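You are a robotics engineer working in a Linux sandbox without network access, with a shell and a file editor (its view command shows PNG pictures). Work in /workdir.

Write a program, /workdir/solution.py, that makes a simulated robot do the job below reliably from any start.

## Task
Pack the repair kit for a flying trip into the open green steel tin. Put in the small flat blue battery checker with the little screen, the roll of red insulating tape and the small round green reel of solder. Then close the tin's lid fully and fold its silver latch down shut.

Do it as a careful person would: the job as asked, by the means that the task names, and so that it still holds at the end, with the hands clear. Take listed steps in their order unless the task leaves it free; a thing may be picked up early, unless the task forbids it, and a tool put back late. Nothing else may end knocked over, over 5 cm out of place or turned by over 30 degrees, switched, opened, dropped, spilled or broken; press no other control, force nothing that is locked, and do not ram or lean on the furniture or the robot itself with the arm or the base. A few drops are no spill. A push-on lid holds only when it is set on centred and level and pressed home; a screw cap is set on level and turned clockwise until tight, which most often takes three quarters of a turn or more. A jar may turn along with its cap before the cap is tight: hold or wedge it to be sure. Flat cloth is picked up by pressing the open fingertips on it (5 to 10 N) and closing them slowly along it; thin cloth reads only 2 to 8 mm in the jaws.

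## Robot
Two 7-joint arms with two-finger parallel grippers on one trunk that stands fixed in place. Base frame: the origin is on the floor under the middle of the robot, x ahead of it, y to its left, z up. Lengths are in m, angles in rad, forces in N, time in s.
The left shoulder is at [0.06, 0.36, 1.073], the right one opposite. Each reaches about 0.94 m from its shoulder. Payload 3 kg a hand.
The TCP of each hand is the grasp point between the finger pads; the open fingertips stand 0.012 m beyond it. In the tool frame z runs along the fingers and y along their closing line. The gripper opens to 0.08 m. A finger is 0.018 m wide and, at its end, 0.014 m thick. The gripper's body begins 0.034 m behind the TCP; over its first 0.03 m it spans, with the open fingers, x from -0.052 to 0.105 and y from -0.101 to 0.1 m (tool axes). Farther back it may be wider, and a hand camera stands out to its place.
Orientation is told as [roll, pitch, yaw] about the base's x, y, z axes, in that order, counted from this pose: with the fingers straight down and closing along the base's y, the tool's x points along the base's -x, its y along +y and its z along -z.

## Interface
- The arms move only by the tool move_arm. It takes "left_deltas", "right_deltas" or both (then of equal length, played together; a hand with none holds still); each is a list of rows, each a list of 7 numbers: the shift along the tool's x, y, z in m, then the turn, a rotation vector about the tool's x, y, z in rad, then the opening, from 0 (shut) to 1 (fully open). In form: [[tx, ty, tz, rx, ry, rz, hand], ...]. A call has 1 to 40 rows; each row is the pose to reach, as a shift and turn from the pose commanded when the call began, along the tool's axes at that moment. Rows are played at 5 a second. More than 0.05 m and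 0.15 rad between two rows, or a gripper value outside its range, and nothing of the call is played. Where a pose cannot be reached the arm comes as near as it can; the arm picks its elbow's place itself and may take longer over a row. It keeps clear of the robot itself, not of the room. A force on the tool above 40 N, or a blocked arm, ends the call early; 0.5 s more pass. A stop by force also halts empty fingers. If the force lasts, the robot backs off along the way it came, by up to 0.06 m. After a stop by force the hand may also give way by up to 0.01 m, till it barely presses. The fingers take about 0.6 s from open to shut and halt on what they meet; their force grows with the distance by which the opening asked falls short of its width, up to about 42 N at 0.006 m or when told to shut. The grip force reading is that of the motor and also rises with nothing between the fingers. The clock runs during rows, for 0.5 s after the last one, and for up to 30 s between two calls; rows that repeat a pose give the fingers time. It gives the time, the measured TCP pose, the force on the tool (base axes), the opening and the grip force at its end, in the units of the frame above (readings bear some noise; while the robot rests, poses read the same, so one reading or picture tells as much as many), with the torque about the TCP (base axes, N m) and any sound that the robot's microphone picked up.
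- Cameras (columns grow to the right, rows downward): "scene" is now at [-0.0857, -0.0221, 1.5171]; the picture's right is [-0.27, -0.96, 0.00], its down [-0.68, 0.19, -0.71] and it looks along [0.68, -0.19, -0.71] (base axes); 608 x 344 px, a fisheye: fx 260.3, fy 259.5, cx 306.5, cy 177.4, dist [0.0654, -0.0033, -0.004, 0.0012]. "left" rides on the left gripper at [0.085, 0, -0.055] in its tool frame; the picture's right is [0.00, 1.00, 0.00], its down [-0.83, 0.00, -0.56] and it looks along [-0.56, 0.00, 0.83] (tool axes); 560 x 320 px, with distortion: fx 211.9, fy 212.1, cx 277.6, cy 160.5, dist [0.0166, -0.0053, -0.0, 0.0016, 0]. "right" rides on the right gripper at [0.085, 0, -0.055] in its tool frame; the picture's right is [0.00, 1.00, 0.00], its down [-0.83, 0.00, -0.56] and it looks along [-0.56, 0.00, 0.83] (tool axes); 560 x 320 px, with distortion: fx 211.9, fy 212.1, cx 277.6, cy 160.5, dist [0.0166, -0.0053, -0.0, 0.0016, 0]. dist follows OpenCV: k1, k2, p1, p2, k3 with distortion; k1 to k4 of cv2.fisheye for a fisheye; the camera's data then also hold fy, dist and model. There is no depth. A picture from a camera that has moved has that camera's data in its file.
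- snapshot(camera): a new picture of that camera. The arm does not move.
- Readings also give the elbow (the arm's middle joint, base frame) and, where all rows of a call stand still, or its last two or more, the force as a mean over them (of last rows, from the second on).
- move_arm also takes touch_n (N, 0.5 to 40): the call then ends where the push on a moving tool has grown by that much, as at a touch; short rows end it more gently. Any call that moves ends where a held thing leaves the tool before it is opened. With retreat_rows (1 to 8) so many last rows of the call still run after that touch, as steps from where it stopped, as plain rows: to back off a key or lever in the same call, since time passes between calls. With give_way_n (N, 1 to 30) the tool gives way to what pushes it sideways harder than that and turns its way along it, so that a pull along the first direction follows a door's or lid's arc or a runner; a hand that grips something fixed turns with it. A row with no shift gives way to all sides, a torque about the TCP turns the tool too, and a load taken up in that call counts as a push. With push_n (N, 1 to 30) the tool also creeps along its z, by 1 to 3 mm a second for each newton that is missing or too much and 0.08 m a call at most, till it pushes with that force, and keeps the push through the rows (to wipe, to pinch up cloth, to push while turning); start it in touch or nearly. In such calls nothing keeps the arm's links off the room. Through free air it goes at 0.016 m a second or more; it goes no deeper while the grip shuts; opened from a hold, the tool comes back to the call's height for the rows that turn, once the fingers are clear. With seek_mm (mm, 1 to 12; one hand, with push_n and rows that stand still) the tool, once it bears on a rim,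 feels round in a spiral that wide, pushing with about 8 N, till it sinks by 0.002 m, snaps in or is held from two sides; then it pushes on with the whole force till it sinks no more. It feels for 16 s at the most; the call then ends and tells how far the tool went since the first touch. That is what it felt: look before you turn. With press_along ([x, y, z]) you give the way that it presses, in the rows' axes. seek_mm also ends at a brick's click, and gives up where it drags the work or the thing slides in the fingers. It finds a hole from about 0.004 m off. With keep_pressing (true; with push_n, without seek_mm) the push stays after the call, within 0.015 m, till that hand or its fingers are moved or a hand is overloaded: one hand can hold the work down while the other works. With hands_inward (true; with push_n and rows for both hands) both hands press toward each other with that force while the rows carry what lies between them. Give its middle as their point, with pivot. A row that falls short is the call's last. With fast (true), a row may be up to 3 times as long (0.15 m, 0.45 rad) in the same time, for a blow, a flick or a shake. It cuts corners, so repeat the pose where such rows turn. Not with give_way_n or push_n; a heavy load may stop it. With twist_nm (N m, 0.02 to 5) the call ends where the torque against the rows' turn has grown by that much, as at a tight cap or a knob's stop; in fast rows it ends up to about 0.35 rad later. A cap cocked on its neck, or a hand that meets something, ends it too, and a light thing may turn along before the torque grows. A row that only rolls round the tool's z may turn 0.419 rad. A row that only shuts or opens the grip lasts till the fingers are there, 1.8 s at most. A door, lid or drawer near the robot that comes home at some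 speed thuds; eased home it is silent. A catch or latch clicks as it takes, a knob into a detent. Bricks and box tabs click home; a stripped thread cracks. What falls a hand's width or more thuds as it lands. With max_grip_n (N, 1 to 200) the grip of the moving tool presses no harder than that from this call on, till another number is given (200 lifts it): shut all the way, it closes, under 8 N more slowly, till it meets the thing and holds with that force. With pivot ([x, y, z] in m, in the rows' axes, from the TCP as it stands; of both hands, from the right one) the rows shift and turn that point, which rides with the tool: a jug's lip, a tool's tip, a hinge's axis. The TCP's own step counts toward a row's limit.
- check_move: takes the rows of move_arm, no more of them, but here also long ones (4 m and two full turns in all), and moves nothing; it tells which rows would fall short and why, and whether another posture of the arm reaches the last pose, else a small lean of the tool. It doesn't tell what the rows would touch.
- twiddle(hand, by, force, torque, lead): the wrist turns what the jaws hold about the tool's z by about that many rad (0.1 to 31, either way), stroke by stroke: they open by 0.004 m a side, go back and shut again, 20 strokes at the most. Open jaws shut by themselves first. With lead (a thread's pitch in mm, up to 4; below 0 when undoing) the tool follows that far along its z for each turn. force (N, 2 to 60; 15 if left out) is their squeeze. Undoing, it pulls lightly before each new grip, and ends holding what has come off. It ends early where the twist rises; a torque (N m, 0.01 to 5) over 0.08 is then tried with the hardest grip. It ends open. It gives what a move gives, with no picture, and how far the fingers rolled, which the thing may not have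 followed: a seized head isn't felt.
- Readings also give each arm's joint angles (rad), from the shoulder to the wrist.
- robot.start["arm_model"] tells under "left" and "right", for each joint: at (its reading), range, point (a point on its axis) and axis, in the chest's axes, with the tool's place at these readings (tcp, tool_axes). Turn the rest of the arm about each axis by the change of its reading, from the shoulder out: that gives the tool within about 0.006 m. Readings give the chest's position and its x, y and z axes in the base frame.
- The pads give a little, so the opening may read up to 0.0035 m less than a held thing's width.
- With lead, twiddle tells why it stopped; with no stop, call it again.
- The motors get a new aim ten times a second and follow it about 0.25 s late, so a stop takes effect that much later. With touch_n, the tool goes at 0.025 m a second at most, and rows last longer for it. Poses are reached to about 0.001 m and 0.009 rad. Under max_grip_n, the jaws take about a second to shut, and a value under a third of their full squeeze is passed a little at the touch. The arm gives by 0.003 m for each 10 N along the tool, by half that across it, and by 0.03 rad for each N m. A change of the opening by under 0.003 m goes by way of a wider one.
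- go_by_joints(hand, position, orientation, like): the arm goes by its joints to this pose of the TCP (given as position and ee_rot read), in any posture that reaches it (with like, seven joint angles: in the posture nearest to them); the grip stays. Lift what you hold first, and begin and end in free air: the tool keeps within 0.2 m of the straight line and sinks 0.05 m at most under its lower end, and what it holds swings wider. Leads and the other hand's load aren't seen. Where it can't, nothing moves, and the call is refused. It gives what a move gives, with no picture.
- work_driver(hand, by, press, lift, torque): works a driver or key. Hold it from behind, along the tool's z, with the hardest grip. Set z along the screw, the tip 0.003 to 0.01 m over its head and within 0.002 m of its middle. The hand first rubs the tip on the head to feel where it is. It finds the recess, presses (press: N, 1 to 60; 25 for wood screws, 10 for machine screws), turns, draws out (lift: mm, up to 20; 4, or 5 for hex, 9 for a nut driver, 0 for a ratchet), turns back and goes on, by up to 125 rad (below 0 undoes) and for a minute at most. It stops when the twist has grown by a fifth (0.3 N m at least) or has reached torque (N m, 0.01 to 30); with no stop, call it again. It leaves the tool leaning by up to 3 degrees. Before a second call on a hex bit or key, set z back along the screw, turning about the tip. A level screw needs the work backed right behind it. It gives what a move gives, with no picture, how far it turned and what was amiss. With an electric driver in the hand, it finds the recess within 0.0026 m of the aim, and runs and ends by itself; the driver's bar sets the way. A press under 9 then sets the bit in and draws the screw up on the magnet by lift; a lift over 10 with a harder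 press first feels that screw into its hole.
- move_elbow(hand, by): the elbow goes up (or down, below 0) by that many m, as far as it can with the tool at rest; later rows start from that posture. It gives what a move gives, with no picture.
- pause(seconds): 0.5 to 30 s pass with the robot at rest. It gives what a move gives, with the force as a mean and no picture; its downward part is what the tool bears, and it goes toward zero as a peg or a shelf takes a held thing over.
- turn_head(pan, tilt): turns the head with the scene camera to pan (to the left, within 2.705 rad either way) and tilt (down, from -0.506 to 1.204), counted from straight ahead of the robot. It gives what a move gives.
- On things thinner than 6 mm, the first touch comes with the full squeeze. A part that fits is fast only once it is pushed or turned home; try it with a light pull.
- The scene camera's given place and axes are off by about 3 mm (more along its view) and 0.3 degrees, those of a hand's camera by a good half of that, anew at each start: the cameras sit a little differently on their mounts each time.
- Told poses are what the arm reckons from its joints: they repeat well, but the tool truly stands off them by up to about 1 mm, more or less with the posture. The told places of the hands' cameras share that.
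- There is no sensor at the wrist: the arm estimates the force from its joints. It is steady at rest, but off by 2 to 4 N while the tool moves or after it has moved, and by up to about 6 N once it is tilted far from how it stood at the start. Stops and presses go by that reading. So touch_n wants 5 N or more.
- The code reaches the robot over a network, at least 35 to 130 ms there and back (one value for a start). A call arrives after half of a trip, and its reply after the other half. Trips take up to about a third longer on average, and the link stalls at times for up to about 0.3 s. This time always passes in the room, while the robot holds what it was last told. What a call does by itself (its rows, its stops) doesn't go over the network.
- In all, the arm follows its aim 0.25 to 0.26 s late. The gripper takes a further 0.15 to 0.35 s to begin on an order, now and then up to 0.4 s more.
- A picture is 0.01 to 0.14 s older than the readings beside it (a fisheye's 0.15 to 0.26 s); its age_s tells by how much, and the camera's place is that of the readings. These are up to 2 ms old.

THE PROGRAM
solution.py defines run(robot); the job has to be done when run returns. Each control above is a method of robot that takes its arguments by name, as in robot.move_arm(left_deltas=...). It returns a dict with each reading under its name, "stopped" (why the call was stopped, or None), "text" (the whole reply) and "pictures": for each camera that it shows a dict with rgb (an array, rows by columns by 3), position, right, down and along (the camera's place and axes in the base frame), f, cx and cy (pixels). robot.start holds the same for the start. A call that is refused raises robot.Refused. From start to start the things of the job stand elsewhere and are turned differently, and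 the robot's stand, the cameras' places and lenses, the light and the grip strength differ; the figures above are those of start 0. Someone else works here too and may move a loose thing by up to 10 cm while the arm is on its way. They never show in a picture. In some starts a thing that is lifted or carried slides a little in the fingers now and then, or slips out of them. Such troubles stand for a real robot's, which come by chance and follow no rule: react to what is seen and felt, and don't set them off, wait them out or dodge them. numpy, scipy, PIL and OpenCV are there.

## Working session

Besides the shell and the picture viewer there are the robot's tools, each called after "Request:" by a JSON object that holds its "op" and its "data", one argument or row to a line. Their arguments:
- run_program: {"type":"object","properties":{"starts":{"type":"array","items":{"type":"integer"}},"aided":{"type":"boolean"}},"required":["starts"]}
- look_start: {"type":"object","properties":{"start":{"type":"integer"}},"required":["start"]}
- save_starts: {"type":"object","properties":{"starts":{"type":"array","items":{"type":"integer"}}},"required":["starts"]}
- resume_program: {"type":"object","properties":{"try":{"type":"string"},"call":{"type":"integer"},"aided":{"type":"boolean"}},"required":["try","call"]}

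Start 0 reads:
time_s: 0.0
left_position: [0.4288, 0.2275, 1.3934]
left_ee_rot: [0.0, 0.0, 0.0]
left_wrist_force: [0.0, 0.0, 0.0]
left_ft_torque: [0.0, 0.0, 0.0]
left_width: 0.08
left_finger_force: 0.0
left_joint angles: [0.08, -0.365, 0.183, 1.595, 0.068, 1.904, 0.274]
left_elbow: [0.022, 0.3479, 1.3971]
right_position: [0.3262, -0.0787, 1.4531]
right_ee_rot: [0.0, 0.0, 0.0]
right_wrist_force: [0.0, 0.0, 0.0]
right_ft_torque: [0.0, 0.0, 0.0]
right_width: 0.08
right_finger_force: 0.1
right_joint angles: [0.682, -0.239, 0.096, 1.295, 0.026, 2.086, 0.789]
right_elbow: [0.0589, -0.351, 1.3989]
chest position: [-0.0001, -0.0001, 1.0729]
chest axes: [[1.0, -0.0002, 0.0], [0.0002, 1.0, 0.0], [0.0, 0.0, 1.0]]
head pan, tilt: [-0.274, 0.785]
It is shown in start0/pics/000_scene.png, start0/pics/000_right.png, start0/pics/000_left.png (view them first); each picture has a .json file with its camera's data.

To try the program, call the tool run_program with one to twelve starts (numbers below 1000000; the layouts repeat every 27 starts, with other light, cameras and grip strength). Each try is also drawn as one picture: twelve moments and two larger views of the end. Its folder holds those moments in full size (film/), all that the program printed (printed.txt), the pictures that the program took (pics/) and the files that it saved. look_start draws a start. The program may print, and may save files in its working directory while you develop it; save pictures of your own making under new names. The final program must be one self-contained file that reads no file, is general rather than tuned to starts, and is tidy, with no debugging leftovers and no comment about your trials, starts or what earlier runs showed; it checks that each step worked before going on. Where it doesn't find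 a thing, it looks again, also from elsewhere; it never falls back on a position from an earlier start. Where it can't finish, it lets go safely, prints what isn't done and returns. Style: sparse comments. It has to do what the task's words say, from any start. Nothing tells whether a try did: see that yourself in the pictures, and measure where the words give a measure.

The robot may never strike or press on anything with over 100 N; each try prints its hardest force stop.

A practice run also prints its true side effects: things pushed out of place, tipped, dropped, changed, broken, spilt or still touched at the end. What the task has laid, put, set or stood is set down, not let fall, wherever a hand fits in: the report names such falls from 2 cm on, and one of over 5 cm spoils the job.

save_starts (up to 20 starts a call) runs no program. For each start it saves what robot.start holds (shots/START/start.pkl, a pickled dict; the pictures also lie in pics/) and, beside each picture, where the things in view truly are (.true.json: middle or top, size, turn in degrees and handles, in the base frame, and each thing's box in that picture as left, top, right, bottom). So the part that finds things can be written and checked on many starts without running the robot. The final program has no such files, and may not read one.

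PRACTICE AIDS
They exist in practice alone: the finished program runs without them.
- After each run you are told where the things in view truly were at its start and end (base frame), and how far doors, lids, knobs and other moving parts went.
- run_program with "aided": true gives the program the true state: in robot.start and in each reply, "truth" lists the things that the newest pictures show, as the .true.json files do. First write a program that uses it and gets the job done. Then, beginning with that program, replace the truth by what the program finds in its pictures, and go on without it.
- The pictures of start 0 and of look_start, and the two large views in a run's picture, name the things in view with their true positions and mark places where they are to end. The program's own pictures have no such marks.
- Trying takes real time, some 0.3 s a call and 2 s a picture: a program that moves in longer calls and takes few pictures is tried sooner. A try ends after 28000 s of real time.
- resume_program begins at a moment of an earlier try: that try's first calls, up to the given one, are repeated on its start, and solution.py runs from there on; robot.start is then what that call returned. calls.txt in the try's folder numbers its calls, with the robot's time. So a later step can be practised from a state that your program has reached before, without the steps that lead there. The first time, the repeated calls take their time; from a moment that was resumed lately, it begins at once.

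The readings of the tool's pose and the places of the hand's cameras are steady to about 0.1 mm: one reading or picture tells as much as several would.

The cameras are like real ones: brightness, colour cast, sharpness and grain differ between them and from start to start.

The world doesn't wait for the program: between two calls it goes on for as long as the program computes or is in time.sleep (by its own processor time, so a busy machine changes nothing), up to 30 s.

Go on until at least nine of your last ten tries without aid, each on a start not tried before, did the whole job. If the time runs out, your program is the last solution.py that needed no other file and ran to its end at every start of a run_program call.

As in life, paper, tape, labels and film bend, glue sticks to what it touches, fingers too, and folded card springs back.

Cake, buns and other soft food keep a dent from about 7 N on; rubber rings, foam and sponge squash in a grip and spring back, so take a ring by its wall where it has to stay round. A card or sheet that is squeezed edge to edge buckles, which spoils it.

```bash
cd /workdir; ls -laR . | head -50; cat start0/pics/*.json; nproc; free -g; python3 -c "import cv2, numpy, scipy; print(cv2.__version__, numpy.__version__, scipy.__version__)"; pip list 2>/dev/null
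```

```text
.:
total 16
drwxr-xr-x  4 agent agent 4096 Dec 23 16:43 .
drwxr-xr-x 22 root  root  4096 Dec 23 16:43 ..
drwxr-xr-x  2 agent agent 4096 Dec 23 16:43 pics
drwxr-xr-x  3 agent agent 4096 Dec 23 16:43 start0

./pics:
total 8
drwxr-xr-x 2 agent agent 4096 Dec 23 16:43 .
drwxr-xr-x 4 agent agent 4096 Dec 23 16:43 ..

./start0:
total 12
drwxr-xr-x 3 agent agent 4096 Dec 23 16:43 .
drwxr-xr-x 4 agent agent 4096 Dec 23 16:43 ..
drwxr-xr-x 2 agent agent 4096 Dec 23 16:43 pics

./start0/pics:
total 900
drwxr-xr-x 2 agent agent   4096 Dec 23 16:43 .
drwxr-xr-x 3 agent agent   4096 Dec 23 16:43 ..
-rw-r--r-- 1 agent agent    269 Jan  1  1970 000_left.json
-rw-r--r-- 1 agent agent 280166 Jan  1  1970 000_left.png
-rw-r--r-- 1 agent agent    272 Jan  1  1970 000_right.json
-rw-r--r-- 1 agent agent 263326 Jan  1  1970 000_right.png
-rw-r--r-- 1 agent agent    277 Jan  1  1970 000_scene.json
-rw-r--r-- 1 agent agent 348892 Jan  1  1970 000_scene.png
{"position": [0.343, 0.2265, 1.4484], "right": [-0.0013, 1.0, -0.0015], "down": [0.8272, 0.0019, 0.562], "along": [0.562, -0.0006, -0.8272], "f": 211.9, "cx": 277.6, "cy": 160.5, "fy": 212.1, "dist": [0.0166, -0.0053, -0.0, 0.0016, 0], "model": "radial", "age_s": 0.03}{"position": [0.2416, -0.0785, 1.5079], "right": [-0.0012, 1.0, -0.002], "down": [0.8269, 0.0021, 0.5624], "along": [0.5624, -0.001, -0.8269], "f": 211.9, "cx": 277.6, "cy": 160.5, "fy": 212.1, "dist": [0.0166, -0.0053, -0.0, 0.0016, 0], "model": "radial", "age_s": 0.046}{"position": [-0.0857, -0.0221, 1.5171], "right": [-0.2712, -0.9625, 0.0], "down": [-0.6804, 0.1917, -0.7073], "along": [0.6808, -0.1918, -0.7069], "f": 260.3, "cx": 306.5, "cy": 177.4, "fy": 259.5, "dist": [0.0654, -0.0033, -0.004, 0.0012], "model": "fisheye", "age_s": 0.199}2
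               total        used        free      shared  buff/cache   available
Mem:               3           0           3           0           0           3
Swap:              0           0           0
4.12.0 2.3.5 1.16.1
```

View /workdir/start0/pics/000_scene.png

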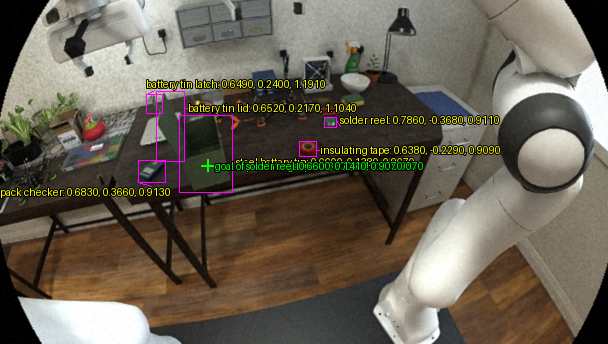

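View /workdir/start0/pics/000_right.png

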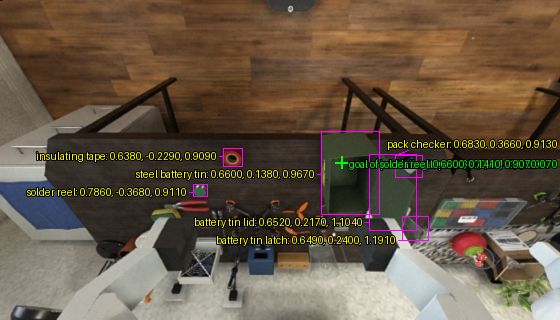

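View /workdir/start0/pics/000_left.png

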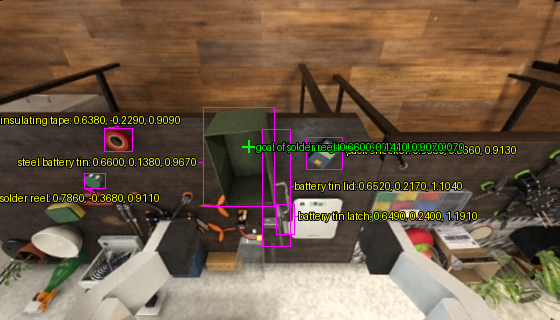

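Request:
{"op": "save_starts", "data": {
  "starts": [0,1,2,3,4,5,6,7,8,9,10,11,12,13,14,15,16,17,18,19]
}}

```text
shots/0: start.pkl, pics/000_scene.true.json, pics/000_right.true.json, pics/000_left.true.json
shots/1: start.pkl, pics/000_scene.true.json, pics/000_right.true.json, pics/000_left.true.json
shots/2: start.pkl, pics/000_scene.true.json, pics/000_right.true.json, pics/000_left.true.json
shots/3: start.pkl, pics/000_scene.true.json, pics/000_right.true.json, pics/000_left.true.json
shots/4: start.pkl, pics/000_scene.true.json, pics/000_right.true.json, pics/000_left.true.json
shots/5: start.pkl, pics/000_scene.true.json, pics/000_right.true.json, pics/000_left.true.json
shots/6: start.pkl, pics/000_scene.true.json, pics/000_right.true.json, pics/000_left.true.json
shots/7: start.pkl, pics/000_scene.true.json, pics/000_right.true.json, pics/000_left.true.json
shots/8: start.pkl, pics/000_scene.true.json, pics/000_right.true.json, pics/000_left.true.json
shots/9: start.pkl, pics/000_scene.true.json, pics/000_right.true.json, pics/000_left.true.json
shots/10: start.pkl, pics/000_scene.true.json, pics/000_right.true.json, pics/000_left.true.json
shots/11: start.pkl, pics/000_scene.true.json, pics/000_right.true.json, pics/000_left.true.json
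shots/12: start.pkl, pics/000_scene.true.json, pics/000_right.true.json, pics/000_left.true.json
shots/13: start.pkl, pics/000_scene.true.json, pics/000_right.true.json, pics/000_left.true.json
shots/14: start.pkl, pics/000_scene.true.json, pics/000_right.true.json, pics/000_left.true.json
shots/15: start.pkl, pics/000_scene.true.json, pics/000_right.true.json, pics/000_left.true.json
shots/16: start.pkl, pics/000_scene.true.json, pics/000_right.true.json, pics/000_left.true.json
shots/17: start.pkl, pics/000_scene.true.json, pics/000_right.true.json, pics/000_left.true.json
shots/18: start.pkl, pics/000_scene.true.json, pics/000_right.true.json, pics/000_left.true.json
shots/19: start.pkl, pics/000_scene.true.json, pics/000_right.true.json, pics/000_left.true.json
```

Request:
{"op": "look_start", "data": {
  "start": 1
}}

```text
time_s: 0.0
left_position: [0.3258, 0.0816, 1.4431]
left_ee_rot: [0.0, 0.001, 0.0]
left_wrist_force: [0.0, 0.0, 0.0]
left_ft_torque: [0.0, 0.0, 0.0]
left_width: 0.08
left_finger_force: 0.0
left_joint angles: [0.559, -0.278, 0.178, 1.361, 0.056, 2.054, 0.756]
left_elbow: [0.045, 0.3519, 1.3991]
right_position: [0.5501, -0.3113, 1.3613]
right_ee_rot: [0.0, -0.002, 0.0]
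right_wrist_force: [0.0, 0.0, 0.0]
right_ft_torque: [0.0, 0.0, 0.0]
right_width: 0.08
right_finger_force: 0.1
right_joint angles: [0.068, -0.096, 0.03, 1.422, 0.002, 1.813, 0.096]
right_elbow: [0.111, -0.3541, 1.3949]
chest position: [-0.0001, -0.0002, 1.0729]
chest axes: [[1.0, -0.0002, 0.0], [0.0002, 1.0, 0.0], [0.0, 0.0, 1.0]]
head pan, tilt: [-0.435, 0.302]
pictures: runs/002_start1/pics/000_scene.png, runs/002_start1/pics/000_right.png, runs/002_start1/pics/000_left.png
```

Request:
{"op": "save_starts", "data": {
  "starts": [20,21,22,23,24,25,26,27,28,29,30,31,32,33,34,35,36,37,38,39]
}}

```text
shots/20: start.pkl, pics/000_scene.true.json, pics/000_right.true.json, pics/000_left.true.json
shots/21: start.pkl, pics/000_scene.true.json, pics/000_right.true.json, pics/000_left.true.json
shots/22: start.pkl, pics/000_scene.true.json, pics/000_right.true.json, pics/000_left.true.json
shots/23: start.pkl, pics/000_scene.true.json, pics/000_right.true.json, pics/000_left.true.json
shots/24: start.pkl, pics/000_scene.true.json, pics/000_right.true.json, pics/000_left.true.json
shots/25: start.pkl, pics/000_scene.true.json, pics/000_right.true.json, pics/000_left.true.json
shots/26: start.pkl, pics/000_scene.true.json, pics/000_right.true.json, pics/000_left.true.json
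shots/27: start.pkl, pics/000_scene.true.json, pics/000_right.true.json, pics/000_left.true.json
shots/28: start.pkl, pics/000_scene.true.json, pics/000_right.true.json, pics/000_left.true.json
shots/29: start.pkl, pics/000_scene.true.json, pics/000_right.true.json, pics/000_left.true.json
shots/30: start.pkl, pics/000_scene.true.json, pics/000_right.true.json, pics/000_left.true.json
shots/31: start.pkl, pics/000_scene.true.json, pics/000_right.true.json, pics/000_left.true.json
shots/32: start.pkl, pics/000_scene.true.json, pics/000_right.true.json, pics/000_left.true.json
shots/33: start.pkl, pics/000_scene.true.json, pics/000_right.true.json, pics/000_left.true.json
shots/34: start.pkl, pics/000_scene.true.json, pics/000_right.true.json, pics/000_left.true.json
shots/35: start.pkl, pics/000_scene.true.json, pics/000_right.true.json, pics/000_left.true.json
shots/36: start.pkl, pics/000_scene.true.json, pics/000_right.true.json, pics/000_left.true.json
shots/37: start.pkl, pics/000_scene.true.json, pics/000_right.true.json, pics/000_left.true.json
shots/38: start.pkl, pics/000_scene.true.json, pics/000_right.true.json, pics/000_left.true.json
shots/39: start.pkl, pics/000_scene.true.json, pics/000_right.true.json, pics/000_left.true.json
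```

```bash
cd /workdir; ls shots/0/pics; for c in scene right left; do cat shots/0/pics/000_$c.true.json; echo; done; python3 -c "
import pickle
d=pickle.load(open('shots/0/start.pkl','rb'))
for k,v in d.items():
    if k=='pictures':
        for c,p in v.items(): print(c,{a:(b if a!='rgb' else b.shape) for a,b in p.items()})
    else: print(repr(k),':',repr(v))
"
```

```text
000_left.json
000_left.png
000_left.true.json
000_right.json
000_right.png
000_right.true.json
000_scene.json
000_scene.png
000_scene.true.json
{"time_s": 0.0, "things": [{"name": "pack checker", "centre": [0.683, 0.366, 0.913], "size": [0.062, 0.088, 0.027], "yaw": -125.0, "tilt": 0, "foot_top_z": [0.9, 0.927], "box": [138, 160, 165, 182]}, {"name": "steel battery tin", "centre": [0.66, 0.138, 0.967], "size": [0.22, 0.136, 0.135], "yaw": 6.0, "tilt": 0, "foot_top_z": [0.9, 1.035], "box": [179, 115, 232, 192]}, {"name": "insulating tape", "centre": [0.638, -0.229, 0.909], "size": [0.062, 0.062, 0.019], "yaw": -160.0, "tilt": 0, "foot_top_z": [0.9, 0.919], "box": [299, 141, 316, 156]}, {"name": "solder reel", "centre": [0.786, -0.368, 0.911], "size": [0.048, 0.048, 0.022], "yaw": -122.0, "tilt": 0, "foot_top_z": [0.9, 0.922], "box": [324, 117, 336, 127]}, {"name": "battery tin lid", "centre": [0.652, 0.217, 1.104], "handles": [[0.649, 0.246, 1.133]], "moves": "turns", "axis": [-0.99, -0.11, 0.0], "pivot": [0.653, 0.206, 1.037], "now": 98.0, "shut_open": [0.0, 98.0], "box": [156, 91, 184, 161]}, {"name": "battery tin latch", "centre": [0.649, 0.24, 1.191], "handles": [[0.648, 0.254, 1.207]], "moves": "turns", "axis": [-0.99, -0.11, 0.0], "pivot": [0.651, 0.226, 1.168], "now": 100.0, "shut_open": [0.0, 100.0], "box": [146, 94, 162, 113]}]}
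{"time_s": 0.0, "things": [{"name": "pack checker", "centre": [0.683, 0.366, 0.913], "size": [0.062, 0.088, 0.027], "yaw": -125.0, "tilt": 0, "foot_top_z": [0.9, 0.927], "box": [395, 155, 422, 177]}, {"name": "steel battery tin", "centre": [0.66, 0.138, 0.967], "size": [0.22, 0.136, 0.135], "yaw": 6.0, "tilt": 0, "foot_top_z": [0.9, 1.035], "box": [321, 131, 379, 214]}, {"name": "insulating tape", "centre": [0.638, -0.229, 0.909], "size": [0.062, 0.062, 0.019], "yaw": -160.0, "tilt": 0, "foot_top_z": [0.9, 0.919], "box": [223, 148, 242, 166]}, {"name": "solder reel", "centre": [0.786, -0.368, 0.911], "size": [0.048, 0.048, 0.022], "yaw": -122.0, "tilt": 0, "foot_top_z": [0.9, 0.922], "box": [193, 184, 207, 196]}, {"name": "battery tin lid", "centre": [0.652, 0.217, 1.104], "handles": [[0.649, 0.246, 1.133]], "moves": "turns", "axis": [-0.99, -0.11, 0.0], "pivot": [0.653, 0.206, 1.037], "now": 98.0, "shut_open": [0.0, 98.0], "box": [369, 154, 416, 230]}, {"name": "battery tin latch", "centre": [0.649, 0.24, 1.191], "handles": [[0.648, 0.254, 1.207]], "moves": "turns", "axis": [-0.99, -0.11, 0.0], "pivot": [0.651, 0.226, 1.168], "now": 100.0, "shut_open": [0.0, 100.0], "box": [402, 216, 428, 240]}]}
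{"time_s": 0.0, "things": [{"name": "pack checker", "centre": [0.683, 0.366, 0.913], "size": [0.062, 0.088, 0.027], "yaw": -125.0, "tilt": 0, "foot_top_z": [0.9, 0.927], "box": [306, 137, 342, 169]}, {"name": "steel battery tin", "centre": [0.66, 0.138, 0.967], "size": [0.22, 0.136, 0.135], "yaw": 6.0, "tilt": 0, "foot_top_z": [0.9, 1.035], "box": [203, 107, 274, 206]}, {"name": "insulating tape", "centre": [0.638, -0.229, 0.909], "size": [0.062, 0.062, 0.019], "yaw": -160.0, "tilt": 0, "foot_top_z": [0.9, 0.919], "box": [104, 128, 132, 151]}, {"name": "solder reel", "centre": [0.786, -0.368, 0.911], "size": [0.048, 0.048, 0.022], "yaw": -122.0, "tilt": 0, "foot_top_z": [0.9, 0.922], "box": [84, 173, 105, 188]}, {"name": "battery tin lid", "centre": [0.652, 0.217, 1.104], "handles": [[0.649, 0.246, 1.133]], "moves": "turns", "axis": [-0.99, -0.11, 0.0], "pivot": [0.653, 0.206, 1.037], "now": 98.0, "shut_open": [0.0, 98.0], "box": [262, 129, 290, 246]}, {"name": "battery tin latch", "centre": [0.649, 0.24, 1.191], "handles": [[0.648, 0.254, 1.207]], "moves": "turns", "axis": [-0.99, -0.11, 0.0], "pivot": [0.651, 0.226, 1.168], "now": 100.0, "shut_open": [0.0, 100.0], "box": [276, 204, 294, 234]}]}
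'stopped' : None
'text' : 'time_s: 0.0\nleft_position: [0.4288, 0.2275, 1.3934]\nleft_ee_rot: [0.0, 0.0, 0.0]\nleft_wrist_force: [0.0, 0.0, 0.0]\nleft_ft_torque: [0.0, 0.0, 0.0]\nleft_width: 0.08\nleft_finger_force: 0.0\nleft_joint angles: [0.08, -0.365, 0.183, 1.595, 0.068, 1.904, 0.274]\nleft_elbow: [0.022, 0.3479, 1.3971]\nright_position: [0.3262, -0.0787, 1.4531]\nright_ee_rot: [0.0, 0.0, 0.0]\nright_wrist_force: [0.0, 0.0, 0.0]\nright_ft_torque: [0.0, 0.0, 0.0]\nright_width: 0.08\nright_finger_force: 0.1\nright_joint angles: [0.682, -0.239, 0.096, 1.295, 0.026, 2.086, 0.789]\nright_elbow: [0.0589, -0.351, 1.3989]\nchest position: [-0.0001, -0.0001, 1.0729]\nchest axes: [[1.0, -0.0002, 0.0], [0.0002, 1.0, 0.0], [0.0, 0.0, 1.0]]\nhead pan, tilt: [-0.274, 0.785]'
'time_s' : 0.0
'left_position' : [0.4288, 0.2275, 1.3934]
'left_ee_rot' : [0.0, 0.0, 0.0]
'left_wrist_force' : [0.0, 0.0, 0.0]
'left_ft_torque' : [0.0, 0.0, 0.0]
'left_width' : 0.08
'left_finger_force' : 0.0
'left_joint angles' : [0.08, -0.365, 0.183, 1.595, 0.068, 1.904, 0.274]
'left_elbow' : [0.022, 0.3479, 1.3971]
'right_position' : [0.3262, -0.0787, 1.4531]
'right_ee_rot' : [0.0, 0.0, 0.0]
'right_wrist_force' : [0.0, 0.0, 0.0]
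'right_ft_torque' : [0.0, 0.0, 0.0]
'right_width' : 0.08
'right_finger_force' : 0.1
'right_joint angles' : [0.682, -0.239, 0.096, 1.295, 0.026, 2.086, 0.789]
'right_elbow' : [0.0589, -0.351, 1.3989]
'chest position' : [-0.0001, -0.0001, 1.0729]
'chest axes' : [[1.0, -0.0002, 0.0], [0.0002, 1.0, 0.0], [0.0, 0.0, 1.0]]
'head pan, tilt' : [-0.274, 0.785]
scene {'position': array([-0.0857, -0.0221,  1.5171]), 'right': array([-0.2712, -0.9625,  0.    ]), 'down': array([-0.6804,  0.1917, -0.7073]), 'along': array([ 0.6808, -0.1918, -0.7069]), 'f': 260.3, 'cx': 306.5, 'cy': 177.4, 'fy': 259.5, 'dist': array([ 0.0654, -0.0033, -0.004 ,  0.0012]), 'model': 'fisheye', 'age_s': 0.199, 'rgb': (344, 608, 3)}
right {'position': array([ 0.2416, -0.0785,  1.5079]), 'right': array([-0.0012,  1.    , -0.002 ]), 'down': array([0.8269, 0.0021, 0.5624]), 'along': array([ 0.5624, -0.001 , -0.8269]), 'f': 211.9, 'cx': 277.6, 'cy': 160.5, 'fy': 212.1, 'dist': array([ 0.0166, -0.0053, -0.    ,  0.0016,  0.    ]), 'model': 'radial', 'age_s': 0.046, 'rgb': (320, 560, 3)}
left {'position': array([0.343 , 0.2265, 1.4484]), 'right': array([-0.0013,  1.    , -0.0015]), 'down': array([0.8272, 0.0019, 0.562 ]), 'along': array([ 5.620e-01, -6.000e-04, -8.272e-01]), 'f': 211.9, 'cx': 277.6, 'cy': 160.5, 'fy': 212.1, 'dist': array([ 0.0166, -0.0053, -0.    ,  0.0016,  0.    ]), 'model': 'radial', 'age_s': 0.03, 'rgb': (320, 560, 3)}
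'arm_model' : {'left': {'at': [0.08029, -0.36408, 0.18343, 1.59558, 0.06877, 1.90433, 0.27437], 'range': [[-2.86234, 2.86234], [-1.72788, 1.72788], [-2.86234, 2.86234], [0.10472, 3.03687], [-2.86234, 2.86234], [-0.57596, 3.12414], [-3.64774, 2.07694]], 'point': [[0.06, 0.36, 0.0], [0.06, 0.36, 0.0], [-0.0522, 0.369, 0.2953], [0.0222, 0.348, 0.3242], [0.3441, 0.2514, 0.5275], [0.3441, 0.2514, 0.5275], [0.4287, 0.2276, 0.4204]], 'axis': [[0.0, 0.0, -1.0], [0.0802, 0.9968, 0.0], [0.355, -0.0286, -0.9344], [0.2487, 0.9664, 0.0649], [-0.9097, 0.2561, -0.3268], [0.271, 0.9626, 0.0], [0.0005, -0.0002, 1.0]], 'slides': [False, False, False, False, False, False, False], 'tcp': [0.4287, 0.2276, 0.3204], 'tool_axes': [[-1.0, 0.0, 0.0005], [0.0, 1.0, 0.0002], [-0.0005, 0.0002, -1.0]]}, 'right': {'at': [0.6826, -0.23946, 0.09547, 1.29538, 0.02583, 2.08497, 0.78819], 'range': [[-2.86234, 2.86234], [-1.72788, 1.72788], [-2.86234, 2.86234], [0.10472, 3.03687], [-2.86234, 2.86234], [-0.57596, 3.12414], [-3.64774, 2.07694]], 'point': [[0.06, -0.36, 0.0], [0.06, -0.36, 0.0], [0.0018, -0.4073, 0.307], [0.0588, -0.3509, 0.3265], [0.2645, -0.141, 0.587], [0.2645, -0.141, 0.587], [0.3265, -0.0786, 0.48]], 'axis': [[0.0, 0.0, 1.0], [-0.6308, 0.7759, 0.0], [-0.1841, -0.1497, 0.9715], [-0.6998, 0.714, -0.0226], [0.6141, 0.6175, 0.4915], [-0.709, 0.7052, -0.0002], [-0.0001, -0.0004, -1.0]], 'slides': [False, False, False, False, False, False, False], 'tcp': [0.3265, -0.0787, 0.38], 'tool_axes': [[-1.0, 0.0001, 0.0001], [0.0001, 1.0, -0.0004], [-0.0001, -0.0004, -1.0]]}}
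```

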